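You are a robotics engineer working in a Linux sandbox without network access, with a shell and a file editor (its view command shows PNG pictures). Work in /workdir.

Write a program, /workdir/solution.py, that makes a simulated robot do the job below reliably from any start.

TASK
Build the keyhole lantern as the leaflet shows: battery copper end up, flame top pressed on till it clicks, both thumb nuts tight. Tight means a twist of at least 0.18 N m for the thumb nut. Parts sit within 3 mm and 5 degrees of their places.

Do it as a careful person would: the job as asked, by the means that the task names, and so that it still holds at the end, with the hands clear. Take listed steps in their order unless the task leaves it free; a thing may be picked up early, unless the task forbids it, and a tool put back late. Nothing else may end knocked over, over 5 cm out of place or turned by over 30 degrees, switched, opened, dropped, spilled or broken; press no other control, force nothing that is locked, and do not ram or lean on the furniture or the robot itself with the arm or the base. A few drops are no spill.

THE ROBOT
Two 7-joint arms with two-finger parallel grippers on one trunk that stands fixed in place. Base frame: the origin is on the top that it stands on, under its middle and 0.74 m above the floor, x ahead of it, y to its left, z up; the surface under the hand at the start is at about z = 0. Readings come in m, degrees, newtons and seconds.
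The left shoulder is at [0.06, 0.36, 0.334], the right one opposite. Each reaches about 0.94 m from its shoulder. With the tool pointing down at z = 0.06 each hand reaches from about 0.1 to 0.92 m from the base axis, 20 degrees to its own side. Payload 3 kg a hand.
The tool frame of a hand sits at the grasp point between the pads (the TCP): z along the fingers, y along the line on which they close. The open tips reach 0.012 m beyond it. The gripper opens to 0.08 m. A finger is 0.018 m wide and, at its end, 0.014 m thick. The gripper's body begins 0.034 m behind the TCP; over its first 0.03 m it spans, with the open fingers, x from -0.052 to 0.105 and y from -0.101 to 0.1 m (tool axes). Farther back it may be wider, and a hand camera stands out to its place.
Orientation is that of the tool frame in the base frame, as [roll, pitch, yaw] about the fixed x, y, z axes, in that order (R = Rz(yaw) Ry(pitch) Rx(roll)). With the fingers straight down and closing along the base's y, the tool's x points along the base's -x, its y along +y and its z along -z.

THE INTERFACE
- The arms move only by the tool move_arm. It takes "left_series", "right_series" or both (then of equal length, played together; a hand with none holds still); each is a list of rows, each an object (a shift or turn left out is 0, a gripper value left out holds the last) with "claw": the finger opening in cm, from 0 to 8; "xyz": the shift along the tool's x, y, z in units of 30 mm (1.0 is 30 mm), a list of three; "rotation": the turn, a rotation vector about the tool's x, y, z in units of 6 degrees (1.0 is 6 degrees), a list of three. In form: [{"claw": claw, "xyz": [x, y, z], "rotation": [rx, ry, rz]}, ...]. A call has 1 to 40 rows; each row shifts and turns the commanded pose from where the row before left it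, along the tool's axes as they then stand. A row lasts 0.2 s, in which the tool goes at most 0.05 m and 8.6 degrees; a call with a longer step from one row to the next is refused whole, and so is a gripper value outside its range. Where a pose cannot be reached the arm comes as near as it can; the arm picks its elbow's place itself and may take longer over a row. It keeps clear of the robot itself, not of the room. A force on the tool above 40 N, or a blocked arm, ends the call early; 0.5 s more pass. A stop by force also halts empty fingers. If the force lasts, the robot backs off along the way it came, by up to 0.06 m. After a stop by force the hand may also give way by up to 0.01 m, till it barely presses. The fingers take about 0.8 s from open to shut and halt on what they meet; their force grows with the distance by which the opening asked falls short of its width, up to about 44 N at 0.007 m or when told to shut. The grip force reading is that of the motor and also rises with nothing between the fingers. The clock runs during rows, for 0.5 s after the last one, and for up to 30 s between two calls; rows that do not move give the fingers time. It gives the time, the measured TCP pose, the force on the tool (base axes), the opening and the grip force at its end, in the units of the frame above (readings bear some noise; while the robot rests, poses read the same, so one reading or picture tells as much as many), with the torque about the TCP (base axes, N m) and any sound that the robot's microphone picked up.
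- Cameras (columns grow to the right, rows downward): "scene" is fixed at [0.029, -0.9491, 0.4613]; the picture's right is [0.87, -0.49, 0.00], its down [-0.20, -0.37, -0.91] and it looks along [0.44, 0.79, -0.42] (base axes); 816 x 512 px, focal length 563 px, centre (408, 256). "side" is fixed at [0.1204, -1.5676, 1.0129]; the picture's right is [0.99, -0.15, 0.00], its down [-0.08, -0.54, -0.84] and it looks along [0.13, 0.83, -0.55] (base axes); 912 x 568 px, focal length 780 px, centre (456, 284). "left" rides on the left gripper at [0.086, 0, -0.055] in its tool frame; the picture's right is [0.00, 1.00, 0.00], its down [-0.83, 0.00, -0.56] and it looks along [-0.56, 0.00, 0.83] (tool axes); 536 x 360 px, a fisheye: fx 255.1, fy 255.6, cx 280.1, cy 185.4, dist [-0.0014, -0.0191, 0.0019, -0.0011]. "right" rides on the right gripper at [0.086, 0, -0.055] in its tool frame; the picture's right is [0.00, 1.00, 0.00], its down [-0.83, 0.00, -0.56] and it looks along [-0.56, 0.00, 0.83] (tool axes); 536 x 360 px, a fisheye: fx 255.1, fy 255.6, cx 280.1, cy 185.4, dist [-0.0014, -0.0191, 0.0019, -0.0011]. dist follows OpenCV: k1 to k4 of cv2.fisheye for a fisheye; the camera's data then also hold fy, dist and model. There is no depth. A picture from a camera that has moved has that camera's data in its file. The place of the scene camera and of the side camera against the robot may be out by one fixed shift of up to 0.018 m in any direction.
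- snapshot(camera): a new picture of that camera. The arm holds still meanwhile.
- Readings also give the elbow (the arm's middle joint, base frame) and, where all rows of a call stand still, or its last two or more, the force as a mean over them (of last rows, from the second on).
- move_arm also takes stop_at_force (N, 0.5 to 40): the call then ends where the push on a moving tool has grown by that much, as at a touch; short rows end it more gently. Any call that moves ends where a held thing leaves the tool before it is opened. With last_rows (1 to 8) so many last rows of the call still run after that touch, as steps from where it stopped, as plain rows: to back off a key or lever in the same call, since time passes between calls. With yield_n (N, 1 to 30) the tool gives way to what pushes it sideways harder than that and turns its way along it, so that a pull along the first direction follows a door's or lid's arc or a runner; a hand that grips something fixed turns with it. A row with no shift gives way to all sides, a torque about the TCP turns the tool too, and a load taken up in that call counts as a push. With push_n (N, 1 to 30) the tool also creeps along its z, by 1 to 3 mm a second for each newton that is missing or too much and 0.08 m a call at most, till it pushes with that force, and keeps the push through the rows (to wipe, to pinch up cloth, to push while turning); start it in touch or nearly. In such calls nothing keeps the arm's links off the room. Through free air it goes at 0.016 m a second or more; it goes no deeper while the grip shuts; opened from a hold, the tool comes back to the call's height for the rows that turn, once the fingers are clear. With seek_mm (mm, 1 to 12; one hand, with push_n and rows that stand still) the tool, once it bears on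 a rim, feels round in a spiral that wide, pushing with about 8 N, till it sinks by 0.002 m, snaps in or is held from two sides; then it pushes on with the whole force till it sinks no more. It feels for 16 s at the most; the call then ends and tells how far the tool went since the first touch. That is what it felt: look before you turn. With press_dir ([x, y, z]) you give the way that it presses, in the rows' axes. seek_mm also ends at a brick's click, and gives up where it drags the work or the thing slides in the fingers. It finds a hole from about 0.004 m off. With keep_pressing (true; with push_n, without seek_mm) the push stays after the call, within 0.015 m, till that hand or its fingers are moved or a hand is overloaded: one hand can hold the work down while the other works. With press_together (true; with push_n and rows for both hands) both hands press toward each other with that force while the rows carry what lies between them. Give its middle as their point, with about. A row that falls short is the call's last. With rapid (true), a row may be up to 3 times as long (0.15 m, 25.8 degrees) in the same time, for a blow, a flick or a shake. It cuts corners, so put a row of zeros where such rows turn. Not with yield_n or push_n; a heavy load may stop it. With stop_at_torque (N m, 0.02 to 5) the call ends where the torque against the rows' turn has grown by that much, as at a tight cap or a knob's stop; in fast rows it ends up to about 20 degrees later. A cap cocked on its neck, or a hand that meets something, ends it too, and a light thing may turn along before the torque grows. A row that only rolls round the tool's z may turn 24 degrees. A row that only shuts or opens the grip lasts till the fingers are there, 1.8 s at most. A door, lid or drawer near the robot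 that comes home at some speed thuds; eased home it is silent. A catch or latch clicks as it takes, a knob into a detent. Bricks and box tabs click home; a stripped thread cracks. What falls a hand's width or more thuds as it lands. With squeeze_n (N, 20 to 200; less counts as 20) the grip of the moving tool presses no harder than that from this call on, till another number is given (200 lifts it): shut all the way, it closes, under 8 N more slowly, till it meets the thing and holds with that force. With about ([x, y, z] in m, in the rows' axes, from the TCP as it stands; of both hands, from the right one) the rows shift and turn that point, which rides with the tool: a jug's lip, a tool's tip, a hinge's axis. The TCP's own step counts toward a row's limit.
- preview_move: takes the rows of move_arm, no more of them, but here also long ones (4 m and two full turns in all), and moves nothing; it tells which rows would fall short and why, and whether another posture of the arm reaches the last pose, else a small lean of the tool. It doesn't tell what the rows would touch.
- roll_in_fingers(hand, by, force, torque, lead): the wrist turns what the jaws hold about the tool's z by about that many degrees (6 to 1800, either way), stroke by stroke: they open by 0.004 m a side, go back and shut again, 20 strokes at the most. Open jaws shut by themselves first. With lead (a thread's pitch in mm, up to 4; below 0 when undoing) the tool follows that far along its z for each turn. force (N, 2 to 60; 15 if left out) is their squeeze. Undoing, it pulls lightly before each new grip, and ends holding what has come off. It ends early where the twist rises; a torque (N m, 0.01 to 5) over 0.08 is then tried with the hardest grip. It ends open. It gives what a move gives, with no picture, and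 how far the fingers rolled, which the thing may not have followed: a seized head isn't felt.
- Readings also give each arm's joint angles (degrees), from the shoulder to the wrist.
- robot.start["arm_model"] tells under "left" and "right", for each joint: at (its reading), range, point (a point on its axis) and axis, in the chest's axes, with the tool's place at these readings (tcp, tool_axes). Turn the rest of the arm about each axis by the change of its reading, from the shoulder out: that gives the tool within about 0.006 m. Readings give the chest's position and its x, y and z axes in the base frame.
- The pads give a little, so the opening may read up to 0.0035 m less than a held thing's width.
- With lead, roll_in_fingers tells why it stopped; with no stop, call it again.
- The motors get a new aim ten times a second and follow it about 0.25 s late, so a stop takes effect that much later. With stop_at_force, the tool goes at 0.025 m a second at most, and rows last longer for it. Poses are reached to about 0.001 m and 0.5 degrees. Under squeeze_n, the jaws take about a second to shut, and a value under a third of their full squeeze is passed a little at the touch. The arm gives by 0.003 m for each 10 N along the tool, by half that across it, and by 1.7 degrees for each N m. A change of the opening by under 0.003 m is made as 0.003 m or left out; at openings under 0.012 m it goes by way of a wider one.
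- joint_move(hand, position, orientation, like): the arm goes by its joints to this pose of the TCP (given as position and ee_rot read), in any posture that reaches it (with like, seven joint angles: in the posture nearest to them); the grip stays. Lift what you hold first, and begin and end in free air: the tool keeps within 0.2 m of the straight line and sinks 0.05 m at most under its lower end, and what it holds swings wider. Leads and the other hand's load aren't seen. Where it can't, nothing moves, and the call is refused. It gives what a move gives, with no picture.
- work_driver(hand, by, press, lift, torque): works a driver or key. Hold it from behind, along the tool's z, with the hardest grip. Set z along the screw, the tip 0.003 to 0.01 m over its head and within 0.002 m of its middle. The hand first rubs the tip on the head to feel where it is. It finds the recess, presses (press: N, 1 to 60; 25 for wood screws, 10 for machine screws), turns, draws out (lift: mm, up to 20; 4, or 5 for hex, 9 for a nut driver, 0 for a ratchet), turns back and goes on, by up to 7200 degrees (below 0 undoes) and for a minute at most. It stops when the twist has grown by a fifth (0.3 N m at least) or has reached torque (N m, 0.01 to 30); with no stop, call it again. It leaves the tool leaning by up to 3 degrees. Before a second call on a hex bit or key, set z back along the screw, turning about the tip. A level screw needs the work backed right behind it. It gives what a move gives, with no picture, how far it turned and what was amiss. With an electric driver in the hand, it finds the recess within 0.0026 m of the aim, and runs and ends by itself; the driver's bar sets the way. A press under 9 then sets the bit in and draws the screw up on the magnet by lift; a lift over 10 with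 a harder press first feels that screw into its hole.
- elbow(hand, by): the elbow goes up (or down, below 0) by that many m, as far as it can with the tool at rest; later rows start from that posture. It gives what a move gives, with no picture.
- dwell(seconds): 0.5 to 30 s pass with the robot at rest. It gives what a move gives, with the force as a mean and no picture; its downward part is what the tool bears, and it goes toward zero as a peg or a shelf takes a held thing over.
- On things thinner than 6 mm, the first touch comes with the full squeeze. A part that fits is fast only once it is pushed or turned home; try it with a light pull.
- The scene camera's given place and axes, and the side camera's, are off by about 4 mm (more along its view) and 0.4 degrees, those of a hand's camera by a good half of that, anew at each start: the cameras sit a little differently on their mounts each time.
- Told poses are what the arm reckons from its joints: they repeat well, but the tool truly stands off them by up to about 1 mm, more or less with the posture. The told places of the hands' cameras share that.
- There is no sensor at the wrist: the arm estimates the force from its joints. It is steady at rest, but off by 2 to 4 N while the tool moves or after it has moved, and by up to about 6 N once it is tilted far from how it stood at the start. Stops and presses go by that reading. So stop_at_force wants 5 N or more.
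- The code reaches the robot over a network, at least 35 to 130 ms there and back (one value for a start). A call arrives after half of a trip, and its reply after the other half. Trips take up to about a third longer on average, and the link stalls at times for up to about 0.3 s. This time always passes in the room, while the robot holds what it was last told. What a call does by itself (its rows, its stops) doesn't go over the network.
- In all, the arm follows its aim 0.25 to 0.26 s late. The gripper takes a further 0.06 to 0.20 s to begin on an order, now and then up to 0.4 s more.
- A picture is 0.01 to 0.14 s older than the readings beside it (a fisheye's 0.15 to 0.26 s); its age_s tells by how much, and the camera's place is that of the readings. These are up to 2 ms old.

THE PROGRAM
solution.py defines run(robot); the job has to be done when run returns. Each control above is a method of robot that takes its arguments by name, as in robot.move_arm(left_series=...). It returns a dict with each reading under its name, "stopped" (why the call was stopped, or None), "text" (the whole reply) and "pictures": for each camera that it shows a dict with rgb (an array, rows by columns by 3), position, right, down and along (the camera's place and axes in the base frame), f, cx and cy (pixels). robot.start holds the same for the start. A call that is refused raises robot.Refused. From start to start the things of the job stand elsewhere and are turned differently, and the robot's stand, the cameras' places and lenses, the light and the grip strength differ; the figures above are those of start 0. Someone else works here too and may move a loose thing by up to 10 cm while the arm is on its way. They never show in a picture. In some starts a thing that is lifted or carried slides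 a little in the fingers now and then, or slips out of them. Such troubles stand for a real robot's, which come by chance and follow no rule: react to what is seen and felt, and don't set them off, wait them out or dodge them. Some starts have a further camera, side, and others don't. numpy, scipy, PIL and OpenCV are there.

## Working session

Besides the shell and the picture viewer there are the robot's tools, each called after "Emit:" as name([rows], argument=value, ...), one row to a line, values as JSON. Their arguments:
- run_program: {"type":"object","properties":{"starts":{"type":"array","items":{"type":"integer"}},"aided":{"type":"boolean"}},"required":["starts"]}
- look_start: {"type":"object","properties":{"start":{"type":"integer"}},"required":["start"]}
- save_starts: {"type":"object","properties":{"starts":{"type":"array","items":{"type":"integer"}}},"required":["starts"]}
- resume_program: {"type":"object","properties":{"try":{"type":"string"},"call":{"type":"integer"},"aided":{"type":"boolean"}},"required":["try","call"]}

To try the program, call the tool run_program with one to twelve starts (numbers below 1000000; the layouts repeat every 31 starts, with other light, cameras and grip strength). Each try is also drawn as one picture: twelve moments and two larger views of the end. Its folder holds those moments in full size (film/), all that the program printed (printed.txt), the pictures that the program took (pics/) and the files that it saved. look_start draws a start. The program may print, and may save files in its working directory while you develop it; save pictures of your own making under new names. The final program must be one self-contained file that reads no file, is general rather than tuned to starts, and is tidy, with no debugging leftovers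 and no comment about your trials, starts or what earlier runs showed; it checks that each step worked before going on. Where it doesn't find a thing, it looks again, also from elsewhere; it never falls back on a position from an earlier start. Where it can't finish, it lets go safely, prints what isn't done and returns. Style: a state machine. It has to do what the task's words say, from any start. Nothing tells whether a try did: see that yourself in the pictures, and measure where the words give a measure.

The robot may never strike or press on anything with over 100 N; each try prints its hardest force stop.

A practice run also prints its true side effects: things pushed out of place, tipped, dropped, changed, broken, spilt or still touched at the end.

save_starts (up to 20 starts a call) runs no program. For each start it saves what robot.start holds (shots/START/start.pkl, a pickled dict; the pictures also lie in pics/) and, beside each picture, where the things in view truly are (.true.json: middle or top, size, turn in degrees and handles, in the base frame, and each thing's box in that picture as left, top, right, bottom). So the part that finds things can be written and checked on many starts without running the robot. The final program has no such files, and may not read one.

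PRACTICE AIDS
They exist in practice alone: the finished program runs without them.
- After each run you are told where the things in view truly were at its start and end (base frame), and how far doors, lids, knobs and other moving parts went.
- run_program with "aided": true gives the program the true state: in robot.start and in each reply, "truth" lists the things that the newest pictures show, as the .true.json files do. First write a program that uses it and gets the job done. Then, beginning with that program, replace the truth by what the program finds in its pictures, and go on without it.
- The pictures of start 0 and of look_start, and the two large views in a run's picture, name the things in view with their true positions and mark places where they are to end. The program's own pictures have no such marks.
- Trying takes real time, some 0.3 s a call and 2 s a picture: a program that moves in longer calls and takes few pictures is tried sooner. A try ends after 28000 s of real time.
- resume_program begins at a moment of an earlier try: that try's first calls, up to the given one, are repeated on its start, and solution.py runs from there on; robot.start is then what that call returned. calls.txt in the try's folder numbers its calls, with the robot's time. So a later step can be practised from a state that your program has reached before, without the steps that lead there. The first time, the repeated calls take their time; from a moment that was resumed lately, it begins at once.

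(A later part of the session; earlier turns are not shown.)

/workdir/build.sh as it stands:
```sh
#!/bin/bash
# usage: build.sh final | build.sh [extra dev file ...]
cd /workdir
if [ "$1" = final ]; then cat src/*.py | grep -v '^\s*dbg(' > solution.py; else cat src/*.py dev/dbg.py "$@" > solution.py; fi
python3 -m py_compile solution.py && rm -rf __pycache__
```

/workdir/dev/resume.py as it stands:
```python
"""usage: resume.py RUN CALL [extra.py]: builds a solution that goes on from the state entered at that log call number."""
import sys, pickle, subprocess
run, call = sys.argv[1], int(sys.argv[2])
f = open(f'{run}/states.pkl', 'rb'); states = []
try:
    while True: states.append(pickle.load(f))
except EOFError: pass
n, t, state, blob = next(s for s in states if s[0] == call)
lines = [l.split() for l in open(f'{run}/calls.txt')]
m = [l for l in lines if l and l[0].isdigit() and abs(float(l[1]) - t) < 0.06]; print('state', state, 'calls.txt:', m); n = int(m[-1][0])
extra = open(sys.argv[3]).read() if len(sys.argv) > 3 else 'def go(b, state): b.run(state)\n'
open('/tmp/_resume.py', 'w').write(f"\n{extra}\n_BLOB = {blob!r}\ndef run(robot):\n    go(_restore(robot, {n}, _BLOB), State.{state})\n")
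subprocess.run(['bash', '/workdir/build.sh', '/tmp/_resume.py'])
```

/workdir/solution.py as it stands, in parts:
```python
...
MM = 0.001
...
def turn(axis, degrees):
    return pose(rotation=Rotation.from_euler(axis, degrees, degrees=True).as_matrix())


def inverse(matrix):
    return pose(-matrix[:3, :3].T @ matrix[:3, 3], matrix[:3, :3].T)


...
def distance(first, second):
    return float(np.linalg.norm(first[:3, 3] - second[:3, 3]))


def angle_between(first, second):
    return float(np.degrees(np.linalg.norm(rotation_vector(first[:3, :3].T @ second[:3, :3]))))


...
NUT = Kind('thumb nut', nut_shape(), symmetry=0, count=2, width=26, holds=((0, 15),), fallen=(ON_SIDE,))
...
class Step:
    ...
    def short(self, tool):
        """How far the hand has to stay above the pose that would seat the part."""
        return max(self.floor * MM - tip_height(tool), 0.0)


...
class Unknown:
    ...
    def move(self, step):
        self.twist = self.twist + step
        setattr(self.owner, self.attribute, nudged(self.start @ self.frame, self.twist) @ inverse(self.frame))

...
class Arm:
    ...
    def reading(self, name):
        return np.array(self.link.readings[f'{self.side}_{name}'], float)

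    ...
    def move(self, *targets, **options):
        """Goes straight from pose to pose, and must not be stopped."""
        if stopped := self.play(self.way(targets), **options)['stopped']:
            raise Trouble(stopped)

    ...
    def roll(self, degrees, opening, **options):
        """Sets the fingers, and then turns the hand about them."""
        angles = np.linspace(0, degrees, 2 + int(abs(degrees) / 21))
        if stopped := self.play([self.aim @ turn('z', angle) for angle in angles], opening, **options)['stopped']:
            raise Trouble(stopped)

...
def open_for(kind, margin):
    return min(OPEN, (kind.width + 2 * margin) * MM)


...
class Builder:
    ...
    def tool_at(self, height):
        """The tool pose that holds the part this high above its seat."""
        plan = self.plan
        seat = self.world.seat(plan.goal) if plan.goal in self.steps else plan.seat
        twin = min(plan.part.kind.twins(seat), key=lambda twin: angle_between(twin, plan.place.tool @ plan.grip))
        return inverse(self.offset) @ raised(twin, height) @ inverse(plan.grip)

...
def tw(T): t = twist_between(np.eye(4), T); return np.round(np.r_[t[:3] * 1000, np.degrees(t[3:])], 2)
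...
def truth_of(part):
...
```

```bash
cd /workdir && tail -30 runs/028_start4/solution.py; cat runs/028_start4/printed.txt | cut -c1-200 | head -70
```

```text
    for old, new in zip([*fresh['arms'], fresh['world'], fresh['planner']], [*b.arms, b.world, b.planner]): new.__dict__ = {**old.__dict__, **new.__dict__}
    b.views = []; _LOG['calls'] = calls; _LOG['link'] = b.link
    return b

def go(b, state):
    b.steps[:] = b.steps[-2:-1]
    arm = b.plan.arm; part = b.plan.part
    def say(t, r=None):
        part.pose = b.plan.seat
        print(t, tw(inverse(b.tool_at(0)) @ arm.tool)[[0,1,2,5]].round(1), arm.reading('ft_force'), arm.reading('ft_torque')[2], truth_of(part).split('yaw')[-1], r and (r['stopped'] or '')[:100], r and r.get('heard') or '')
    arm.look()
    h = 5.0
    def at(a): return b.tool_at(h*MM) @ turn('z', a)
    def roll(a, opening, **k):
        n = int(abs(a) / 21) + 1
        return arm.play([arm.aim @ turn('z', a * i / n) for i in range(n + 1)], opening, **k)
    roll(-50, None); arm.move(at(-50)); say('set')
    for k in range(26):
        t0 = arm.reading('ft_torque')[2]
        r = roll(100, 0.0, stop_at_torque=0.4 if k < 24 else 1.5)
        if k in (0, 1, 2, 10) or k > 18 or r['stopped']: say(f'{k} {t0}', r)
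        roll(-50 - tw(inverse(b.tool_at(0)) @ arm.tool)[5], 0.031)
        h = max(h - 0.28, 0)
        if distance(arm.tool, at(-50)) > 0.8 * MM:
            arm.aim = arm.tool; arm.move(at(-50))
    arm.look(); arm.look()

_BLOB = b'x\x9c\xc5Zy<\xd4[\xff\x1f\xd9\xb2\xa5\x84"\xa2\xa8\xa8l\x8d\xec\xe6\x8c\xbd"\x91\x9d\xc4\x0c\xc3X\x87\x99A\x9b\xb5B5\xe2fJ\xdd\xf6\xba\xda\xb4\xc9ru1\x87hW!\x12QH\xc5\xb4L\x11E\xc5\xef|Gwy\x9e\xd7\xadgz\xdc\xd7\xef\xf9\xfe1f>\xf3\xfe\x9cy\xbf\xcf\xf2\xf9\x9c\xf3qRDv\xdb\xe9\xe3\xf8O"[\x8b%\x12\x19\x16\x1d\xc1\xa6\nme\xbb\xb2DH\xf4(\x06\xdb\x1fYE\x83"I\x0c\x06\x9b%lE\x8fb\xa7\xb3]\xb5S\xd9\x08L\x15\xa2NB(FX0\x85\x8d\x1c)!L6BRIa\xd1l\xaa4U\n\xe1XbA\xa4(\n\x9d\xc4\xa6\x8a\xb2\xc4l\xc6\xdf\xfe\xe1\xce\x12\x8d\xa2\xc5E#\x1f\xc5\xe8\xb8\xa8\x98\xf5\xba\x01A4:E7*.\x92\x19F\xa2\xd3I\xeb\xd9,\xe9\x00:%\x88\x16\xcd`\xd2\xe3\x82\x98\xec\\\xd4:\x1f\xc9f\x89G\x07\x8fCr\xd9\x8e\xb8\xadl\x1b!2;\x83\xbd\x9a\xad\xe5(\xe4(\xe2(\x92\xce\xa6\xce`\x89\x063\xd7\xc7P0\xa7I!&\xecm\x99\xe3\xdf\x0b\xb3\x84,\xd8\xce\xce\xce+\xc6\xd0\xc3\x7fq\xc41\xd9\xe4m6)\xa7,\xa8\x15cc<p\xec\xc6\xabn\xbb0"0\xf3"BK/\x1c\xcc>\x14\xfflP\xcc\x1b\xbe|\xdf\xdbA\n#\xc2\xe2+\xb4,\x0c\xb7K\xfe\\\x9f^\xa29\x94wr\xb8m\xdcb\nt\xa5\xcc\x12\xa4\xccq\xa0j\xbdB9=\xd1\x1c\xac\xecK\xab\xc7p\xf7\xa9\x93\x13\xa4\xea\x1d!\xee\xbb\xcf[\xc0F4X\x92dJt\x105\x80\x19\x86\xba\x85\xaaHU\xc2\xc4Qg\xfd.M\x18}PGr\x0c\xff\x94C\xd5\xfc;1\xd2\xb8\xed_*\x89\xf7\xe6sFk\xd9D\xac\xe182K\x98\x14\x16\xf57m\x8ew\x97\x06\xea\x80\x02\'\xef\xde\r\xa5/\xe1\x18\xffy\x02O\x98<\xfbt\xfa\xa7C\x16x\xfeS\x03~\xb7\x7f\xc5\x01\xb15\xf2\xf8\xf9\'~\xb2\x18\xd2Z\x93}e\xb0\x17\x88\xf3?\x1f\xad\xf87apu\xd9\xec\xad/]\x1f\x02\x81:@\x9c\x16\xc7L \xd1\x83\xd9Ty\x96\x18#\x88\x14I\xa2\xa3!\xe4\xab6\xf9\xbej\x9b\xc9\x7f4\x94\x8eP,Q2\x85\xce\xa4\xb2\xa9F,\x19\xfe\xbb\x80\x18\x1a\x83\x19G\xa7\xfcM\x1f\x88o\xe5\xf7\x80Ig\x1f\xc9\xd8\x7f\x83[\xd5+1^\xb6\xd7\x16\xa3*-\xd5\xe0\xb7\xcbr\x9c\xe0`\xe2\xb9C.\x9d\x81\xc4\xa8\x93R\xcb\xf3\x94\x83\x00q\x92\x8d\x94Q\xa7\x0b\xb1C7?\xb3c\xc0\xa1\x8a\xcf\\\x8c\x8cf$%\x18-\x17\x96T$%\x9a\x11\x10\x13I\n\xa2\xf0\x97\xcf\xf7z\xbdH\xf6\xe4b\x95j[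 %\xe1X\xbf\x8d\xc9\x85\xf9+\x83\xfc\x1e\xe1\xba\xe1\xba<\xd77e\xfd%\xe0\xc0\xd5\x19\xee\xc3h\x1a\xd9\xe1\xe7\x18\x17+\x04\x00G\x9b)n\x05\xe6~\x10W\x96e~\xfa\xa8&\x94\x9b|\xeb\x90\x0f.\x18x\xe4:S\x9a\x91\x9f\xb7kBC:\x93\x0b\xd4\xb3\xed\xc1\xf3\xcb\x05\x02M\xbb\xef\xf1\x9b{\xad\xf1\xe9\xe6!c\xd8}7\xe6\x96\xf4&.L\xb2S[pg\xb0\x0b\xce4\x1c\xce\x8d|W\x02JO\xf2\xf6~F\xfc\xd4\xf5\xca\xa6\x08\xa7\xdb\x03\xde\x9b\xb5\x07\x1e9\xf8\xc1\xaa7\xe7r\xae\x15\xeb\x81\x07\xaf\x8d\xea-\x9f\xaf\x01*\x07fn\xadC~\xe7\xe6\xb0\xe9\x12\x9b\xb8\xa0\xea\xc0\xb3\xbc\xfc\xe6\x89\xf3[99u\xd7\xddd\x1b0\xdbO\x81\x18\x1b\xcd\x85)\xc3\xf5\x81w$\xba\xa1I\xd8y3\xdf\x0f% U\xf2p6\xb6\x0cIji\xe6\xd7\xef\x1b\x81\xf31\xacA\x99\xc7V\x00\x17S\xd0\xa8\x1e>\x03\x92\xd7f\x1e\x979\xa1\x0f\xc3\\\x0b\xeea~M\x12\xdbW\xa3v\x00\xf1N\xce\xee\xa5\xbfN\x9c\xdf\x9b\xc8\xf4\xe3.k\x88\x00\x1f\xf8\xe9:>\x86\x0b\xb7\xbf\x8d\xd54\x15\xef\x86\xb4-\xbf\xeca\xbc)\x01\x87\x87\x94FF\x11\xbf\x8a\xb9\xc7\nu\x89+\xc1A/\xcfi\x8e\xa5\xe6\x10\xf7\xf6s\xafM\x9e8(N\x94\\\xe7\xfd\xda\x11\xec-d\xa9\x99 \xbf\xe1\xda\xae\xc7\xa8\x1d\x90\xa9j\xad>\xef\xd9\xc4\xf9\xf1\xce\xc7-b5\xf9\x01\'\xc5\xce\xc7\xa6t.\xcc\x96\x08U\xb2\x10\xe9\x86S\x15\x96v(\x8e\x94\x80\x86\xbc\xbdO> ~\xf2#v\xc2\xf3-\xe6\x81\xcbg\xd5\x03\xfdkC\x00\xee\xe2t\xe3\x9dn\x8a\xe0z\xd0\xee\x15\xe9\xd3\xc8\xf0\xa2]V\xa4\x15\xf2Kw\\V\x8e\xa7s\x01\xfb\x8b\x84\xb1Q\x8d`\xfc(qd\xaa(U\xec_\xf3\nU\x92%J\x0f\x0b\xa52\xb1\\"M\x8dE\xdfR\xa7 \x98\xec\x9f\xb0\xe9\xdf\x13F\xb5kn\xc6:v\xe9\xa2\xdd\xa9\xd3u\x1d`\xcb\xcd\xfa\xa1\xdc}\xcbA\x92\xf0!C\xe3\x0c\x15\xd8\xb9\xccmq\x8a\xa1\x03\xd0\xf6\xf5H\xc0p]\xd2\xb8w\xdeS]\xa0\x8eN\xc0+\x82\xb2\x15\xb8 6\xdd\xa9:w9Tl8\x12zF\xce\x05\x9c\x95P\xf5\xc5p\x8f\xb3\xfb\x9f\xea\xea&\n\x14\xce\xa8\x7f\xb3\xf4\xb1 \xae\x87B4q\x96\x01\'\xb0H\x92s\xa9i\xcf\xd7\x10M\xc5\x7fK\x0f@z\xd4\x922\xd5.\xb8\x9f\x829\xb3\xb8\x01\x95C<\x98\xa28\xf9j\xd7\xc6\xd5@\xdb\xef\xd3\x86\x87rM`R\xa4\xea\xea\xdf\x90\xbdM\xcbN\xc7\xdf\xfd\x14\xa8\xd7\x1d\xbb#bD\x826f\x0b%\x88^\xc1\x10\xa4\xc5\xfcr\xa0*\x10h\xd7\xbc:\xb2L\xc9\x1dn\x14\x8a\x95\x18\x19\xe3\xc1-\xfd\x17\x16\x96\x95\xdc\x14L\x8f\x19\xd5\x82\n\xfe\x88\xb4\x90\x1fi\xa9\xb6?\x90U\xc07\xb2\n\xf8\xb7\xacR\xf15\xab\xc0\x7f"\xabP\xed\xbe\x1d\xf3\xed\x9e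;\x89U\xafs\xabj\xb4\xd2\xbe\xbej\xb3Q\x95\xe9\x9b\xaa\xaea\r2(hS\x9e#\x8bb~\xeb\x81Mk\x8c\xa6E\xc3\x13\xb5=-\xd3\xba\\\x88F\xe1\xd7\xbfh\xbf\x1b\x8f\xf9T\'\x7f6\xd5\xf9?\x04\xf8\xd1\xf8\xcc\xe3w\xa03(\xd9\x19m\xbc6\x9c\x0b\x89\xf3}\x9ckd\xbb\xa1H\x9a\xcc\xc1\x93\xefK@\xd0\xb4\xfd\xef\xbf\xa0y\x85s\x1c<>@\xf4\x04R\xed\xed\x1f\xb6\x9b-\x858\xa36\xb2\xe3IG\xe8\x9c\xecqB\xfc\x9d\x0b0\xcf\xaa\xdc\\\x8d\xfc\n\xcf\x9e\xc6\x07\x84sAg\xdc\xb5\xd7\xb6\xf8\xb3\x13\x0e\x00\xe7\xc4\xea.\x9eg\xba\x80\xce\xd5w\x93\x02c\xb9\xf0*\xed\xd0\x81$\xd1nh\xdb\xb9\x90\xa9\xddU\x02d\xbdnM\xf9\x84\xf8\x9d$:0\xa5\xf3\xf5\xa1P\x89\xd5\xed3\xa7I\xe0\x88\xa9\xe7\x8c{\x14sHK\xd3\xc3\xdd\xce\x0c\x80\x8fbJ\xd6\xa6 \xbfC{\xd6t\xfa\xc5rA\xcc\xe7}w~\x9d6q~x\x87\\\x1b\x8d\xf4I\xb0\xe6\x17\x19\xfay\x14@\x97f\xa5_\xda*\xd6\r\xf1\xc6;2\xad\x07J\xc0TO\xefn,A^\xed2\xd9\xdaz\xd7\x03\x18\xde v\xcb\xa6\x05B\x9c\x8al\xce\x82\x15\x86p\xfd;1\x82\xe1\x8d \xf0(\xbb1$\r\xf9]\x80\x8b\x1dO\xa3\x00\xbaw\xd7\xd3\x9f\xf7\x8aO\x9c\x9fF\xf4C\xb1\xcb%\xd6p\xa1\xae\xb3\x95\'\xe276K/V\x0c\x05\xea\x15\r>e\x1a\xdc\x12\xb0\x8e\xab\xc8\xc3\xc6\xd7O\xee\x8d\xa9I\x94>h\x9d\xfb9\xa8\xf3\x88\'\xc4\x1d\x8a^$/b\x01\xc5\xce\n)\x86M\xf2\x00\x1f\xae\xe4\xbd\xc1\xfc\x16-\xdb\x00\xdc1~\xe2<\xcb<\xe7\x89\xf3{\xadx\xaa\xef\xc6H\x1bG\xc9\xdc3\xe5j\n\x17\x82\xd8;\xe2\xcdo\xba\xe0b\xf3\xdb:\x15\xcfK@\xc0vc%,\xaeQ\xdd\xeb8UY\xcb\x80\xdd\t\xf2\x99\xcf\xee\xab!\xce\xf6H\xad\x8e\x9f-\x1cU\x93d*O\xf5\x04.\xa2OF\xee#?\t\xc9=\xdc\x9a\x14\x94 SX\xf8%#\x13O@\xe7|\xcb\xb3F$}\xc1\xddk\xea\x94\xe7\xa9\\\xb8\xbf\xba\xd2|\xde\xeb.\xb8d\xa5K\x81\x0c\xea\xbf\x81OW|\xb0\xfe\x9b\xe1\xaef\xb0%\xc3\x03\x0c\xebh\xe1w;\xaf\x04\xb8\x1b\xf5\x9d\x8b\xfd\xec\xa1M\xcf=|N\xc7}N\xf0\x90x\xf9|\xe4\xb78\xfb\x1c\xbb7\x95\x0b\xd2\x86\x9aw\x9f\x98<\xf1\xfe\xc3u<\x91\x89\xef\xf7\x04\xf8+n\xb7\xae\xa4qa\xe6\xfe\x14\xf7\xce\x97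]\x90\xa8\xf2\xfa\xc9y\xd4\x7f\x93\x8b\x97\xbf\xc5\xf8\x15\xef\xba{~W\xd8j\x90\x90%o\xbdp\xbd#H1\x9f\xd4-Rj\x05\x8f\x1dl\xfb\xe9\xe6\xccip\xa4&\xf8x\x17\xf2s\x9a\xa2M\xaeM\xe3\x82=kwd\x0e\xcc\x998?\xd5\x1dNW\xa6ky\x00\xc2\x8e\xe1\x94\xbb\x88\x9fT\xf5\xa1\xac{\xe8w\x86\xe69\xef\x93l/\x016\xde7e\xb1\xf1\xcd\x90\x0fom#8\x02\xc8\xba\xd8\xdb\x7f\xd8\x15\xe0\x0e\xdc\xbezh\x9e\x19L\xb3\xca\x8f>\xff\xd4\x1c^<\xb6\x91\xd4\x80\xfc\xd4\x8e;\xcd\xbf\x87\xf8\xd9*:\x166hO\x8c\x1f\x96\xb7\x92\x0b\x1fL\x7fa\xe4\t\xb6\x9cN\xdb\'\x9e\xc8\x85\xea\xbf\x80\xc9\xde\xef\xbb\xe0\xba\xfc\x1a\xdb\xb8\xc1\x12\xf0\xcb\xa5U\xcf\xb0\xfe;J\xe2\x9d\x9c\xaf\xed\t\xb4D\n\xabf\xee5\x07\xb8f#\xb2\xde4+h\xce\xda\xe8\xd2\xdbc\x06\x1e\x83di\xcc\x8f{V\xb7X"\x11\xcd?\xf2\xfd\x0f\x19r\x13\xe7\x87S\xfaX0*\xb3\x168k9\\\x1aD\x1b\xdc\xc4\xf9qy4\xf4;\x81\xe4\xfa\xb7\xc3\xbc\x12\xb0C\x93\xb9\x0e\xdb\xe0\xbeXT\x913/\xcf\x1b\xe4y\'\xdb\xec]\x8e\xfa\xefQ\xd1Ys\xb4\xee%\x96\xeb\xb1\xa3(8\xb8 \xfbHA,\xf2s\xb1\xd9\xc0\xfa\x886\xb8u\x1e\xabX\x07d\'\xceo\x9b\xd3\xe6\xd7\'\xce\xf8\x03\x8fU\x8f\xcb\xe4\x92\xb8\xd0\xb8\xe0\xd4\x82\xdb\xfd]pob\xbb\xa6\xeb\x97\x12\x90\xb6X#\x1b\xe3\xe7{Er\x8d\xa5\xb4\x0f\xc8\x88\xddF\tmY\x05p\x19k\xc8\xbe{\x96\xc3W\xa9\xbd\xe2J\xb7\xa4\x00.\xd5\x84[\x87\xfc\\W^?\xa7\x90\xc4\x05\xd2\xbf\x99\x015\xcd\x89\xf3\x83\x97&/R\xbf\xed\t\xaa\xf1\xb9\x1d;\xd1\xf8\x86\xcdYc\x9b3\x80\xc6\x97\xbds\xec\xc3\xd3\x12P\xfd4\xa0\r\x1b\xdf\xce\rc\\\xed~\x0f\x00\x02\x0b\xa7\xca%\x11AJr\xd4\xa5\xa6L+\x98\xc5\xda%\x9c\xf0v)\x18\xb2\x1d\xc8\xc0\xfc\xbc\xdc\xc5\xc7r\xd0\xf8\xd67]\xfb\x99\xf2\x0f\xf0\xb3\x90!\x0ci\xaf\xd1\x07\x0b\xdc\xf6\xdc\xb1@\x07\x04\xee\x96}\xb5\xca\x92\xddp\xb1\xbe\xfb\x8a\xc6I\xa5\xe0\x99\x9a\x7f\x04v@\x10\xda\x19\xf3*\xf8\xaa\x16T\xe9\x93YM\xdf\xed\x00p\xba\xf5\xce,\x8e5t?}\xc2\x88\xfc\xd1\x1e\xb2\xe7\xd96`~m\x1d\x89\xa6\xa8\x1d\xe0\x92#\xb6\xfd\xd8\xac\x89\xf3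;\xe4.\x1e\xb1d\xce4p\xca\xda\xa7\xd4,\x8a\x0b\x0b4\xe6\xbcaK\xa1\rx\xa7\xdfR\xe1G% i%\x9b\x85\xf1K~\xda/\xb39\xd7\x10\x96\x06z\xb2gvX\xa3\xf5\xab\xe1\x9a\xeb\xa1\x03\xa7(\xed\xbfaI\xb2\x83G\x1fXTc~-SE\x9cP;`wLk\xfb\x85)\x13\xe7\x170mn\xabG\x8d\x17\xd8!{t\xcc\x18\xf1\xbbq\xd9\x00\xb7\x1b\xfdNqex\xd9et\x00\\z\xc0C\x07\x1b\xdf\xf8\x0f\'\x98\xee\xa5\xbe\xc0\xcaY\xf9v\xba\xb6\x16\xc0\xad\xdb\xb9\xce\xc5\x1c\xc0z\xc3\xe8{\xa1\x1a\xcb\x81\xc1d\xe3\x8f\xb9\xc8\x8f1\xe8{\x04\xe3\xb7S\x8c[\x93\xff\x0f\xf0;V6\x18\xf9\xd0\xe8\x13\xe1Hb\xa2\xf4f\xb4~\xc5\xe6\xbc\x1b\x9d\x8d\x0e\x9a]\x1f\xca3+Q|98k\xb5\x05\xb6>\xbc,\xb2\xbd\xbd\xaf\xba\x82\xad\x9e\xfa\xab\xa72} .8\xc1\xf4\x98\x08\x80b\xf89\xae\xce\x92\x01@\x8d\x94Z\xa7\x82\xfc\xe2\x93?|IF\xeb\xd7\xa4\xe7\xd1\xd3\x17Z\x13\xe7w|}\xeb\xa8X\xfcZP\x9f\x94\x15\xb2d=\x17\xea\xbc4Z\xfei\x18\xe5\x81\xa6\xde\xcc\xa5\xbd%\xc0\xec\x89\xc5\xb6\x8f\x88_L\xeee\x97\xa1P\n\xc0/\xd4\xffhx\xc2\n\xe2\xd2\xea#2W9\xc0\xe1\x08\xe1\x84V\x9f\x00\xd0b\x8a\x1f}\x8f\xfcZ\xf6\x8f\x85\x19\xad\xe7\x82\xda\x0e\xd5\x8a\x9f\x84\x04\xe3\x87\x0eX\x14\x96h\x02\x8d\x1e\x19\x8cU\xe2D\xbd\xf8\xef\xfeR\x88c0I\xd1\xc1\xecp\x11!\x1c\x0e+\xfc\x89\xf2\xcbP|\xa8;5,:\xf4_\xa0TR\x0c\x85\x1d.\x85\xa0\xe1b\xe8\x05\xab\xf2\x89\xc4\xd0\x18\x7fWX\xf93K\xe5\x9f\xcb\xed\xdf>\xc4\x03q\xe111\xa2{O\x81OV\x8b\xe6\xaa\xe7\x11\xa0\xf3\xf2\xc4IW\xf1]@\xc78\xe2l[\xde)\xf8\x86\xc8\x93\xdd\x8apK\xf7\xc7\x9c\xc1\x8d\x04\x01\xfd6!{a\xf7\x8b \xff\\\xdd\x8b\xa3\xaa6@\xe7\xae\x9d\x8d\xfc\xd5 \x18/g\xbd\r\xdb\xf5qj\xa7\xce\xde\xb2\xc2X\xb0\xe2\x92HD\x18\xa6R\xfe/\xd4\xe3\x90\x95L\xc2\xc8\x8b\x86\x8b\x8f\x9b\xc6\x85\x8e\x0b\xe4\xbf(\x8e\xdb\xc3e\xd0\xdf\xefi\x8cT\x95\xae\\\xa1{\n\x18Pp\xcc6t\x12\x1b^\xc0\x8ey\xd7\xbe\x1aJ\xf4,\x92\x13^\xd5\x04\x9e\x1e|_\xf3\x08iS7|0J@8\x8d@\\J\x03{)X\xfd\xce\xeet\xcf\xa2"\xe0\xa2\xa9\xb9\x96:j\x00\x7f\x93\xdfa\x7fs\xa6\x1bT\xb3\x9b\x9e\x8ce\xeeg\xde\x91\x91gw\xe2\x05\x1a\xe9qq\xf2\x7f\xa1\x8d\x14\x8aF\xd2\xb0\xf1\xc1\x0e*\xdfT\xc9\x12\xa1\x93\x82"\xd8\x82\xe8|4sR\xd6|\xd1B\xd8\xe2\xaa\xc3}\xf2\x9a\x07\x8e\xbd3\\\xa7\x1b\xf2\x81cI\xc2_\xbc9\xb3\x1d\xe0\xfc\x83{\x90\x1d\xce\xdd#\xbb\x17\xc3\x1dH\tV\xd0_\xa1\x01\x1f\xaf\xca\xdf\x94\x9a\xd3\x02\x8a\x9c\x93\x8d\xa4b5`\xd5\xa5X\x87\xc6\xc5\\\x82:Ef\x04\x8bp\xd5\xe6\xfa!s\x1a\xe5\x05\x1a\xcb\xbf\xe8\\\xf0\xbb\xce\xef\x88\x13\x8d!ES"\x05R\x17\xfdS\x95\xdf\x9e\x82Bh\xad\xa2h\x1a\xff\x8a\x07f>P\xd4\xf5H\x17\x82\xb7V\x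dfWY\xd7\xd8\x02.\x9c\xbd\x88GvX\xd9\x1f\x11\x85\xe1\xd2\xb5\x1eeG\xd5\xcf\x85&\x94\xfa\x96\xbb\xbeM\xc0\xacl\xd5z?9\rh\xe9\xa8\xb3\xe5d\xeeG\x82\xba\xfb"\xbe\xba\x8d\xcd\xb5:\x073S~T\x1d\xfe\xfb\xea\x0c\xd1\xcb\x7f\xd6\xb4\xd4o\xd9\x9e\xb7n\x85p\xf6\x9a\xb3AFh\xc4\x92TZW\x14\xc9\xc8@&7\xc9~Wj\x1b\x90#\xd7\x05";\xb4\x8d}|\x01\xc3\xcd|!{\xa1\xb6I\x156\x9f\x9f>P\xa3\xdd\x04\xdeo\\\xf2\xf4#g6Lp\xc8_\xdb\xd8?\x19\\\x99^\xf4\t\xd3\xb4\xa7J-K,\xe9G4\x99c|\'&\x86\xe73\xe6\xfe\xba\xf3"TM\xf7\xbe\xbf\xf8\r\x0fdw]\xbc\xfd\x9a5\x15.\x7f\xed\xeaD\xd3\xeb\x00u\x9b8w\x91\x1dZ\xbe\xf8\xb4\x0e\xc3e\x11\xfb\x82\xcb2\xe6B\xa6ps\xe9\xe5\xcf\xf7A\x80b\xc5U9\t\r\xb8)?!\xdb_S\x1a\xcc?\x983\x8c\x89\xb1OS\xf9\xd99\xee\x1f\x133\xbe\xa8\xb0\xa2\xb3@\xd3\xce\xf6jn\xf7\xb5\xb1K\xb0\xa4<c\x07\xb5\x8f\x07\xde\xfa\'\xe9\x8cq\x94\xa0\xe8\xaczw\xe3#\xad@\x837\xba\r\xd9!\xe8V\x9d~\x1d\xe1d,s\x84{\xf2g\xc3\xb7\xcf\x12\x15\x1a\xec[\xc1\x81\xf4\x83\xb2\xc5\x16\xeap\xf4\xb0\xd4\xab\xcc\x90\x19\xa0\xf4A%_U\xf8\xde\xd3\x07\xf3\x8b3\x7ft\xda\xb9\xfe\x13\xd3\xceu\xa4\xbc\xd6\xd1\xfa"<4u`J<\x8f\x07\\#\x8a\x88\xf7\x12$\xe1\x8a*P\xde\xd6\xfe\x04\xb0\x94\xdc$\x91\x1dF\x92\xed:1\x9cL\xc7V+\xda\xe4\xb90I\x8ed\x1bS{\x1fxvu\x9b\x16\x85\xcf\x85\x04\xab\xd4@\xaffQP\xa3b\xc1_Jo\\\xa7\xf9u\xffs#\xb5Z 15\x07\'\'\xdf\xca*\x82\xed0\x874\xad\x97\x07.^\xddx\xd7d\x8b"\x146\x9c\xf5zNO+(\xbb\xe6\x82\xd9aB\x85\xcd!\x0c\xd7\x90\xbe=\x84f\xa1\x08\x15^\r\x12\xacgu\x80\xa0\xaej\xe1\x19=3\xa0\xacG\xefev\x95<H\xcfQ\xfc\x8c\x89\xd9QY,\xea~\xf9G\x06\xc8g\xe2b^^\xd6\xef\xa8[Y\x08K\x14,KmP@\x88\xb6/r\xb3\x1d\xe3r\x08\xb4\x8c\x19\xe1\x95\x8fA\xcd\x91\xf2K\xc8\x0e\xbfx\x1c\xee\xc2p\xca\x1f\xc4:\xa6\xbdW\x85\x0ecOZd\xde>\x04\xbc39\xae\xafUfC\xe5\xc8\xcf\xa7\xfb\xd77\x13\x9e\x842\xf8b^\xba~p\x0e.\xf9\x7f\x16c=W\xa9\xa9|Q\t\xdc\xedg\x1b\xf5\xf6)\x0f\xbc\xbah\xfce\xc9Y1\x18\xf1Y\xce\x934\xfa\x180\x8c\xf5\xc2\x90\x1dj\xe2\xd5\xfa0\xdc\x05%\x92\x97t\xa1:T^q<\xb1\xfdj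;\xa8\xa0\x8eZ\x84)\xcf\x81\x9aq4\x87\x069!\xd0#=\x8f\x1f\xddN\x89\x05x\x1b\xfe\xf6\x8f\x89\xf9\x9aei\xb4\x10\x81\x02\x82\x9aIe\xbe\xc5\xc6\x1a\xa0,\xd3#\x9bs\x84\x07\x1b3\xeb\x93j|\xb5a@t\xf5\xa8n\xc6#py\xb3\xa1"\xb2\x83\x80y\xe5\xf70\x9c\x0cn\x04\x14\xd7\xcc\x80[\xd2\xf7WX4\xd6\xc2\xc5/\xe8\x17\xf7\x1a\xaa\x01\x9d=U\xee\xba\xc4\x050\xfb\x01\x1c\xc0T%\xee\x83\xc9Bx\xab\x1f\xddM\xa4\n\x90eE\x98\xd8\xbfd\x05\x117\xe8\xe5\xd0\xa2\xff\xcb)\xc0 \x9c\xafKE[%\x83\x03U\xf6\xed\xbd\xb2\xd0d\xd7n%\xa7\x07\xf5@z\x03\xa8Fv0/\xe8\x90\xa5\x01\xc2}:z!\xb7\xbcy\x11\xcc\xd863>\x9e\xda\x046\x96\xe7\xe9\xd5\xe8-\x06\xdeF>\xd6\x077K\xc23\xae\xcf\xfb1q\x92k*G\xad\xfb\x85~T\\\x96\x00\xe2\xc4\xa8h\x8b\x1cI\x11H^\x92\x7fp\x80\xf0\xfc#\xa0s\x86\xe4\xd1W\x9fx\xd0{\xc3\x85\xba\xe1$u\xb8\xc5\xb4\xbc\xf1n_;H\x96]\x96\x8f\xec\xe0\xc1\x8b\xc9\x9e\x18NAf\x96h\xbe\xe3s\x02N\xf1\x94O\xde\xed2@-\xf0p\x8f}\xf9\x88SU\xf4\xc5J=S\x1d6]\xf9\x95?#\xa5ZL,\x99\xa7\x95\x7f4\x98\xef\x13@\x9e$)\x8aL\xa1\xab3\xd1IA \x894#{~,\xa6\xcfL\xc2\xb7:\xaa\xc3A\xeb\x98\xf0(Ey\xf8\xead\xef\xa5\x03\x84j`\xd12\xad\xed\x89\xa3:h,j\xe4S\xdf\xb2R\x147\xac\xf3\x8c\xc0r=\x96\xc28Z\x0c\xa5\x85c\x9b\xbd\x14\xe5AB\xae:U\x11\xff\x8cst\x03e\x14\xc3\x19\x1dq{\xda\x19\xa6\xf5\xa3\x12\xf3\x05\x99\x9e\xc1a\x0c\xaa@\xe262\x8e\xbe\xe5\'\xcf\xc9\xef\x1d\x7f\xf5\xd1\x03\x9f\xa6L\x9d\xab\x11\xd8\xce\xa9\xdb\xb4\xab!\xf6E#Hw\x1a\xba]\xea\xa3\x07u6\x1f\xe6\xe3\xde\xb1\xac\xfd~\x96\xec&\x98\xe7\x8bxm\xda\xd3\x04[\xe5/_\xf0&\xb7\x13B\xf0*\xaf\xcb%\xba9\xed\xb5\x1f\xc60\\}\xc6N\xe3\xdaQ\xe3\x1f\x9d\x9e\x85\x82\xecp\xc9\x914\x01\xf7\xef\xa7\x0b35\xf5?\xf2\xc0\xc76\x8d\x86\x1a\xdf\x13 :\xb1\xc5\xff\x80o\x07\xc1*h\xa3\xdd\x03\xcd:\xd0\xed\xe3\xd8\x88\xec\xb0\xa52\x9a\x8f3\xb7<\xbc=\xdag\x90\xb0\xe00Gi\x86\xda=X\xdcF\xf5\xe0\xedm\xe5(\x9c\x0c\xddJ81\xc8\xc9\x9f\xd7\xc9W\xa7>\xed\xda\xc9H\xfde?\xaa\xaeR\x00uRA\xfc\xc5\xa7N\xa6\x05\x0b\x16`T\r\r\xf8\t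)\xaa\xb8d\xcf\xc2\x8f\n\xe0\xcb\x94\xac\xa4\xc5z\x8a@\xe5\xf3+\x0fi\xe5rP_\xf4\xe2i\xccG\x05\xb8\xff\xd8\xa6/\x18\xee\xf6\x83E\xd7\xaa|$@\xa7\xfa\xf1 \x8e\xcd%\xb0\xb6\xe4\xde\xe3\xe7\xba\x8aPo\x9bI|\xb1\xaf\x04\xec1`\xf0q;\xd6\xec\x16W\x18\xd6\xfaQ\x8d7\x05\xd0(\x11\x12I\x8a\xa2\xa83i1\x02)<\xf7<\x8a\xbf\xc1\xdb\xe1\xf1S\x83W\xa0&h\x8b\xef\xbc\xf5>\xa1\x9f\xf3\xeb\x99f\xafg\xe1\x0f\x81\xd3\xcbz\x0bd\x87\xb7\r\xd3\xf8\xb8\x81\xeb\xbf\x16\x18\xaa\xd6\x13\x82G\xdd*#m\xef\xc3\x85T\xc3F\xd5u\xfd\x04\x85\xb9\xfb\x85m\x95\xeb9\xbc3}\xfcQ\xcck\xc5_\xbf\xa9k\xfe\xa3\n\x9b\x05Q\xc8\xa4\xc6E\x91\xd5\xa3\xe3\x04\xdb\x12[\'\xbb\xf3\xc7\xd0\xf1\x99z}g\xfel`\x96\x81\x93\xba\x81\xab$\xbc5\xa8\xd9\xa6\xd4Z\x05\x8a"\x12\x95\xbb\xd0\x16\xb8Q\xcd\x99\x8f\xcb\\\x92!\xb2gK\x0f!b\x1el\xa5\x88\xde\x80\x06\xd4\x1d\xfe\x8f?Up\x8a\x83\x897\x0b\xb7\xf4p\x92\x8d\x87\xf9\n\xef<\xe9\xeb\x1ah4\xfbQ\x85]\x02(\x14\'\x93\x98L\n]\xb09\xba\xec\xf8{>\x9f\xe4\xf8L5\xe5\x82>\xce\xe5\xd8Q\xb1\xb6\x8czB\xb6J\xdb\xdd\xf6\xdf\x9a@P+\xb3nzA\x1f!\xd4\xf3\x15\x1f\xb72 \xc5\x7f\xe5\xa6^\x82\x87\xff\xb1\xa9\x04\x91"x\xf4\x88\xe8*\xa1\xccz\xce\x92\x08\xa3\n\xfbM\xbd\x9c]9\x83|\xdc\xba\xd9\xee\xe67\\\x14~4\x84\xbe\xfe]\x1f\x05\x05\x93\xb8\xb0H&\xd2\x16Gf\x89\xc7D\x92\xa2\xa3)t\xac\x1a$\xee\xf2\xf5\xfd\x9f\xff\x83\x1f\x0b\x9f\x84\xc9\x14\xa6\x8a`\x85\x06\x06\x93\x12\xc3`\x87\x7f\x11\x1a\xaf#\x89`\xbe\x98\xa3\x08\xe6\xf8\x97*\x920\x89\x1e\xc5\xa6\xd2\x10\x80Dg~\xa3\xf6\xd2\xfd\x1f7\x7fXyM\xba\xecX@`\xc4i\xd0\xe0yL\xe6\xce \x0f*M\xc9\xa5\x13{\x180U\x91sj\xea\xcc&p\xce\xd9u}\xf7 \x0f\x08\xe1t\n\xe6\x87\x9f\x06s\x08Q\x07m\xf6\x07\x8255b\x17S\xde\x07C\x8eoua\x87\x89?4\xcd\xeb\x19Hr`B\xbb4\xdcP7\xbf\x9c\xf9\xf32\xfb\x91\xeb?\xd0\x89}\xe3\x9b?\x96(\x9dB\xc2\x8ag\xdf!\x1dG\xe5\xcfD\xd8?\xc5|\x8dX\xdfa\x8bk\xb7R\xcf\x97\xae\x1f\xb6p{9\xb4\xc8dU\x10\xa1\xce\xb2Y+\xb1\xfbp\x85\xf58\x0e\xbcI\xdf&a\xa4\xd1X1\xe0ETJ\x1dr\xe4\xec\xb2\x8d\xac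)\r\xf8h\xf1\xd5n\xf1k\xe8x{\xd6\xf6\xaa\xb5y\xc9l\x01\xaba\xa1\xf4\xb0\x98\xef\xd2\xd4i\xdd:\xf2\t5\xbb\xbf\x94W\xf1\xd9\xe5pEj\xeb\xcc\xben\xc9@ \xae&;U>R\x1d\xbc\xffJ\xdf\xf6+M\xdeW:\x93p8eD\x93\xa0\x13\xcf\xc7\xc3\xecOi\x9b\xf1\x9a\x8d\x15\xb4\x87\xe3\xedM\x19\xcd\x08\x99~RP\x9a1a(\xafa\xa5H\xcf0F\x18\xf3/\x93H$\x94\xc4\xfcv\xd5\x11\x13\xc0\xdd\xb0\xb2\x92^\xfa\x12\x8a\xddLZ*\x89\xeb\x04\xbf\xbd\xad9\xfb\x8c\xe1\t\x9c\xb2b\x9d~\xb3{\x08X\xebE\xaaE\x91\x9ds\xbc>\x90Y\xfa\x12\x88\xfe|\xd2*\xea\x8c/l\xdc\xbdW\x96\x11\xda\x01s\x7f\rz\x92\x1e\x14\x08o_\xcadT\x94;@\xab\xea:"&@\xe5\xc5I\x1e\xf5\x97zA\xab\x8e\xd1\x94\xff\x8e\xe6\xd3\x8e\xc2\x8d3\x97\x7f\x9b\xe6P4Y\x8c\x11\xf1m\x9am\x07?\x8a\xb3\x03\x8b\x05\xa4\xc9\xa4\xd1"\xff\'4?\x98>\\vv\x9a\x80\xd3A\x94\x99\x10\xc6`\xb2\x1d~7\xa3\xf8\xf4\xdd{}\x88\xb8\tW\xef\xd1\x85\x01\'\x83\xaaI\xa1\x8c\xce\x9e\xd3\xc4\xaas\x9c\xcf\x9d>w\x8e\x03\xd0\xf60\xf4\xb2]01r\xdb\xc3M\r\x07/\xc0+)n7w\xa5/\'\x9aJ\xf4T\x1f\xde\xa6M\x1c\xef\x97 \xac\x843~\xef\xa5g\x1f\xc5T\xffm\xe7\xf8\rC\xact\x1cJ#E\xb2Y"X\xd8c\xb3\xa4\xfeHo\xea\x06l~Y\x9cA!\xfd\xdd=\xce\xff\\2~\xaf\xa2\x9d\x1e&\xfb\xed\x921\xf1x\xd9\xae\x81UT\xf8\xad\x92q\x84\xc7\xad6\xe1OW\x05\x8b^\x00\xad\xd7q}\x16\xfb\x0c\n\x07\xea\x9e\xfe~\x83\x92\x7f\x83\x11\x8b\xce\xb3\'\xfd5:\xcf\x9d\xf4\xfd\x90|\x9aj\xee\x9b\xab{\nz\xdd\x1bf`\xa2\x9e\r\xa8h\t\xfb\xb8\x82{\xa9\x95\x15w\xa74\x81\xbe\xadT\xca\x03do7i\xe0\x8b\xba&\xaf\x99\xf9\xa2\x8c\x0c\xd5\x07t\x96\xee\xcd\x08\x81g:2^\x9e_A\x06\xc1\xd33\xf8\xa2\xbe\xf4\xbc\xf1\x1eF\xf3\xa4\xe5\xb9{\x0b<!\xd8\xaa\x0b\xd7\xfe/I\x0eX\x067i\xc9~\x9b$\x0f\x8e\xf8\xdc\xef\xfd6\xc9\x9f\x7f\xfb\x89]U|W0\x92\xfa\xff#\x92\xed\xca\t\x94\xa7\xd97\x04#i\x8cH:.\t7\xf9[\xae\xbf/1g\x8f\xd1=o\xdc\x1c\x89\xed\xf6\x86\x1e\xef\x1c\x17V\xe9\'m\x8f\x1e{\x9c\x0f*\xf6\xbf[\x972\x93L\x1c:)$\x9a\xabY\x0b\xcf\xce\x0f\xad}n\xb6\x8c\xe8^\xd8\xd7k\t\x88U\xff6\x01\x1b\xa5\xccn\x957\x96\xfe\xb1\xc0\xc4h\xf4\xb0P\xec:\xf9w:i\xd3\x80\xdbu\x03\x14n\x9ae}\xfa6\xa0\xf0\xe3\xac|\xbb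,\xa3\xd3\x03\xa6\xd3\x8e6\xee$?\x04#f\x15\xb9\xf1\xb8N8\'\xbc\xc1\x11\x8fp\xbd=.\x12\xf7C|AA\xe7\xc2\xd8\x90\r\x1dp\x8d\xea\xe6\x9a^\xb9@\xd0\x1az@b\xf4\xa1\x03\xec\xb4\x1f\x0b\xc5.<\x1da\x00\x8e\xbd\xfa|\xc1.n\x8b1IQ1\x94`\xf66l\x03\x10\xcfOT\xe1n\x93\xb0sY|\x18%a\xfc\x12\xbdH4-\x9a\xc2F\xfb\xa2\xf0M\xe8\x1bW\nR\x17\x12\xc2\xa0|;B`\xea\xfc\xed?\xbc\xc0r\xabr\xfbm\xcf\xe1\xa9xH\x1f\xf2Z\xf4\xceS\x0e\xe0\xaa\x0eo\xde\x18\xa9\x07\x99\xa5\xf3oUO\xc5\x83\x0b\xe2\xaa\x9d\x18n\x9e\xa1%\xd3\xd0\x14\x9d\x9f-\xd5\xb9\x16C\x16\x90\xa0ip\x87\xe5+\x07w\x14\xd1vn5\xd1\x82\n;\xb7\x0cb8\x1c\xf1\xb0\xe6\xae\x9f\xa4\x05\x0b\xba\x93\x11K2)(\x82\x81\x82\\\x10-2\x92\x12\xc4\x0c\xa3E\xa3O\xe26\xd8\r~\nvG;\x11)Cc\xa6\xfb\x7f\xc9G \xf3'
def run(robot):
    go(_restore(robot, 98, _BLOB), State.INSERT)
set [ -0.2   0.4  -5.9 -50.1] [-1.7 -0.6  2.7] 0.1  -233.3 tilt 0 z [0.178, 0.195] None 
0 0.1 [-0.2 -0.4 -5.8 50.1] [0.4 0.9 1.3] 0.07  26.7 tilt 0 z [0.178, 0.195]  
1 0.12 [-0.1  0.  -4.5 50. ] [ 1.  -0.4  1.2] 0.03  -73.3 tilt 0 z [0.177, 0.195]  
2 0.0 [-0.1  0.2 -3.9 49.9] [ 0.2 -1.5  0.3] 0.08  -173.3 tilt 0 z [0.177, 0.194]  
10 -0.02 [ 0.1 -0.3 -2.  49.9] [-0.7  0.1 -0.2] -0.08  -256.3 tilt 0 z [0.175, 0.192]  
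19 0.04 [ 0.6  0.3  0.6 49.8] [-1.2 -4.5  1.5] 0.07  -76.3 tilt 0 z [0.172, 0.189]  
20 0.06 [ 0.2 -0.1  0.3 50.2] [-1.   0.8 -0.1] 0.06  -176.3 tilt 0 z [0.172, 0.189]  
21 0.17 [ 0.   0.4  0.4 49. ] [ 0.1 -1.   1. ] 0.47  -234.3 tilt 0 z [0.172, 0.189]  
22 -0.09 [  0.6   0.   -0.2 -47.4] [-0.6 -1.8  0.7] -0.15  -218.3 tilt 0 z [0.172, 0.189] stopped in row 3 (right hand): the torque grew by the amount asked; the commanded pose is now the me 
23 0.2 [ 0.9  0.4  0.1 16.3] [ 1.7 -1.1  1.3] -0.03  -221.3 tilt 0 z [0.172, 0.189] stopped in row 6 (right hand): the torque grew by the amount asked; the commanded pose is now the me 
24 -0.06 [ 0.   0.2  0.1 49.8] [-0.8 -1.3  1. ] 0.49  -234.3 tilt 0 z [0.172, 0.189]  
25 0.02 [ 0.   0.2 -0.  50.1] [-0.2 -0.5 -0.9] 0.36  -234.3 tilt 0 z [0.172, 0.189]  
```

```bash
cd /workdir && cat > /tmp/x1.py <<'EOF'
def go(b, state):
    b.steps[:] = b.steps[-2:]
    arm = b.plan.arm; part = b.plan.part; goal = b.plan.goal
    def say(t, r=None):
        tq, ff, w = arm.reading('ft_torque')[2], arm.reading('finger_force'), arm.opening
        b.link.call('snapshot', camera=arm.side)
        part.pose = b.plan.seat
        print(t, tw(inverse(b.tool_at(0)) @ arm.tool)[[2,5]].round(1), 'F', ff, w, 'T', tq, truth_of(part).split('yaw')[-1], r and (r['stopped'] or '')[:200], r and r.get('heard') or '')
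    def trim(left, a=-50):
        target = b.tool_at(max((left - 1) * MM, goal.short(b.tool_at(0.0)))) @ turn('z', a)
        if distance(arm.tool, target) > 0.8 * MM or angle_between(arm.tool, target) > 3:
            arm.aim = arm.tool; arm.move(target)
    for k in range(34):
        sq = 200 if k < 18 or k > 27 else 20 if k < 25 else 36
        arm.roll(100, 0, squeeze_n=sq)
        if k > 16: say(f'{k} sq{sq}')
        arm.roll(-100, open_for(NUT, 2.5), squeeze_n=200)
        trim(6 - k * 0.278)
    for tq in (0.15, 0.18, 0.22, 0.3):
        trim(0, 0)
        r = b.link.call('roll_in_fingers', hand=arm.side, by=60, force=20, torque=tq, lead=1.0)
        arm.aim = arm.tool
        print([l for l in r['text'].split('\n') if not l.startswith(('left_', 'right_', 'chest'))])
        say(f'rif {tq}', r)
EOF
grep -n 'SCREW' runs/029_start3/log.txt | head -2; python3 dev/resume.py runs/029_start3 103 /tmp/x1.py
```

```text
92:[103 139s] SCREW thumb nut
143:[240 348s] SCREW thumb nut
state SCREW calls.txt: [['103', '139.3', 's', 'move_arm']]
```

Emit:
resume_program(try="029_start3", call=103, aided=true)

```text
start 3: the program ran to its end; ended at 333 s after 102 calls; force stops 0; side effects: none; picture: runs/030_start3/film.png
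truly, at the start (base frame, m): grooved post middle [0.502, 0.475, 0.084], turned -109.0 degrees; lantern panel middle [0.434, 0.351, 0.072], turned -109.0 degrees; grooved post middle [0.577, 0.449, 0.084], turned -109.0 degrees; lantern panel middle [0.474, 0.338, 0.072], turned -109.0 degrees; grooved post middle [0.482, 0.418, 0.084], turned -109.0 degrees; lantern panel middle [0.513, 0.324, 0.072], turned -109.0 degrees; grooved post middle [0.557, 0.392, 0.084], turned -109.0 degrees; lantern panel middle [0.553, 0.31, 0.072], turned -109.0 degrees; candle dish middle [0.198, -0.032, 0.008], turned -20.0 degrees; candle body middle [0.082, -0.153, 0.021], turned -150.0 degrees; battery middle [0.245, -0.214, 0.025], turned -159.0 degrees; amber tube middle [0.123, -0.245, 0.049], turned 26.0 degrees; lantern roof middle [0.377, -0.102, 0.015], turned -114.0 degrees; lantern handle middle [0.252, 0.179, 0.027], turned 76.0 degrees; flame top middle [0.472, 0.042, 0.02], turned 64.0 degrees; thumb nut middle [0.164, 0.094, 0.009], turned -153.0 degrees
truly, at the end (base frame, m): grooved post middle [0.502, 0.475, 0.084], turned -109.0 degrees; lantern panel middle [0.434, 0.351, 0.072], turned -109.0 degrees; grooved post middle [0.577, 0.449, 0.084], turned -109.0 degrees; lantern panel middle [0.474, 0.338, 0.072], turned -109.0 degrees; grooved post middle [0.482, 0.418, 0.084], turned -109.0 degrees; lantern panel middle [0.513, 0.324, 0.072], turned -109.0 degrees; grooved post middle [0.557, 0.392, 0.084], turned -109.0 degrees; lantern panel middle [0.553, 0.31, 0.072], turned -109.0 degrees; candle dish middle [0.198, -0.032, 0.008], turned -20.0 degrees; candle body middle [0.082, -0.153, 0.021], turned -150.0 degrees; battery middle [0.245, -0.214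, 0.025], turned -159.0 degrees; amber tube middle [0.123, -0.245, 0.049], turned 26.0 degrees; lantern roof middle [0.377, -0.102, 0.015], turned -114.0 degrees; lantern handle middle [0.252, 0.179, 0.027], turned 76.0 degrees; flame top middle [0.472, 0.042, 0.02], turned 64.0 degrees; thumb nut middle [0.322, 0.059, 0.18], turned -17.0 degrees
17 sq200 [-3.3 50.4] F 22.2 0.0246 T -0.01  -95.5 tilt 0 z [0.173, 0.19] None 
18 sq20 [-3.3 50.4] F 22.2 0.0252 T -0.11  -196.5 tilt 0 z [0.173, 0.19] None 
19 sq20 [-3.2 50.6] F 21.9 0.0247 T -0.04  57.5 tilt 0 z [0.173, 0.19] None 
20 sq20 [-3.6 50.8] F 22.4 0.025 T -0.12  -43.5 tilt 0 z [0.173, 0.19] None 
21 sq20 [-3.6 50. ] F 21.7 0.0246 T 0.17  -93.5 tilt 0 z [0.172, 0.189] None 
22 sq20 [-3.5 50.1] F 22.4 0.0246 T 0.09  -93.5 tilt 0 z [0.172, 0.189] None 
23 sq20 [-3.6 50. ] F 22.0 0.0246 T 0.08  -93.5 tilt 0 z [0.172, 0.189] None 
24 sq20 [-3.8 49.9] F 22.0 0.0246 T 0.19  -93.5 tilt 0 z [0.172, 0.189] None 
25 sq36 [-3.4 50. ] F 22.4 0.0246 T 0.08  -93.5 tilt 0 z [0.172, 0.189] None 
26 sq36 [-3.5 50.1] F 22.4 0.0246 T 0.1  -93.5 tilt 0 z [0.172, 0.189] None 
27 sq36 [-3.8 50. ] F 22.4 0.0246 T -0.1  -93.5 tilt 0 z [0.172, 0.189] None 
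28 sq200 [-3.9 50. ] F 22.2 0.0246 T 0.0  -93.5 tilt 0 z [0.172, 0.19] None 
29 sq200 [-3.8 49.9] F 22.0 0.0246 T 0.08  -93.5 tilt 0 z [0.172, 0.189] None 
30 sq200 [-3.6 50.1] F 22.2 0.0246 T 0.04  -93.5 tilt 0 z [0.172, 0.189] None 
31 sq200 [-3.6 50. ] F 21.5 0.0246 T 0.14  -93.5 tilt 0 z [0.172, 0.19] None 
32 sq200 [-3.6 50.1] F 22.2 0.0246 T 0.12  -93.5 tilt 0 z [0.172, 0.189] None 
33 sq200 [-3.6 50.1] F 21.9 0.0246 T 0.16  -93.5 tilt 0 z [0.172, 0.189] None 
['time_s: 296.9', 'fingers rolled: 18.0', 'strokes: 2', 'stopped: the twist at the wrist rose to the torque asked for']
rif 0.15 [-2.8 18.7] F 0.1 0.0396 T -0.1  -93.5 tilt 0 z [0.172, 0.189] the twist at the wrist rose to the torque asked for 
['time_s: 310.7', 'fingers rolled: 17.0', 'strokes: 2', 'stopped: the twist at the wrist rose to the torque asked for']
rif 0.18 [-3.5 19.5] F 0.0 0.0396 T -0.05  -93.5 tilt 0 z [0.172, 0.189] the twist at the wrist rose to the torque asked for 
['time_s: 324.2', 'fingers rolled: 18.0', 'strokes: 2', 'stopped: the twist at the wrist rose to the torque asked for']
rif 0.22 [-3.1 20. ] F 0.0 0.0396 T -0.02  -93.5 tilt 0 z [0.172, 0.189] the twist at the wrist rose to the torque asked for 
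['time_s: 333.0', 'fingers rolled: 60.0', 'strokes: 1']
rif 0.3 [-3.4 60. ] F 0.1 0.0393 T -0.04  -93.5 tilt 0 z [0.172, 0.189]
```

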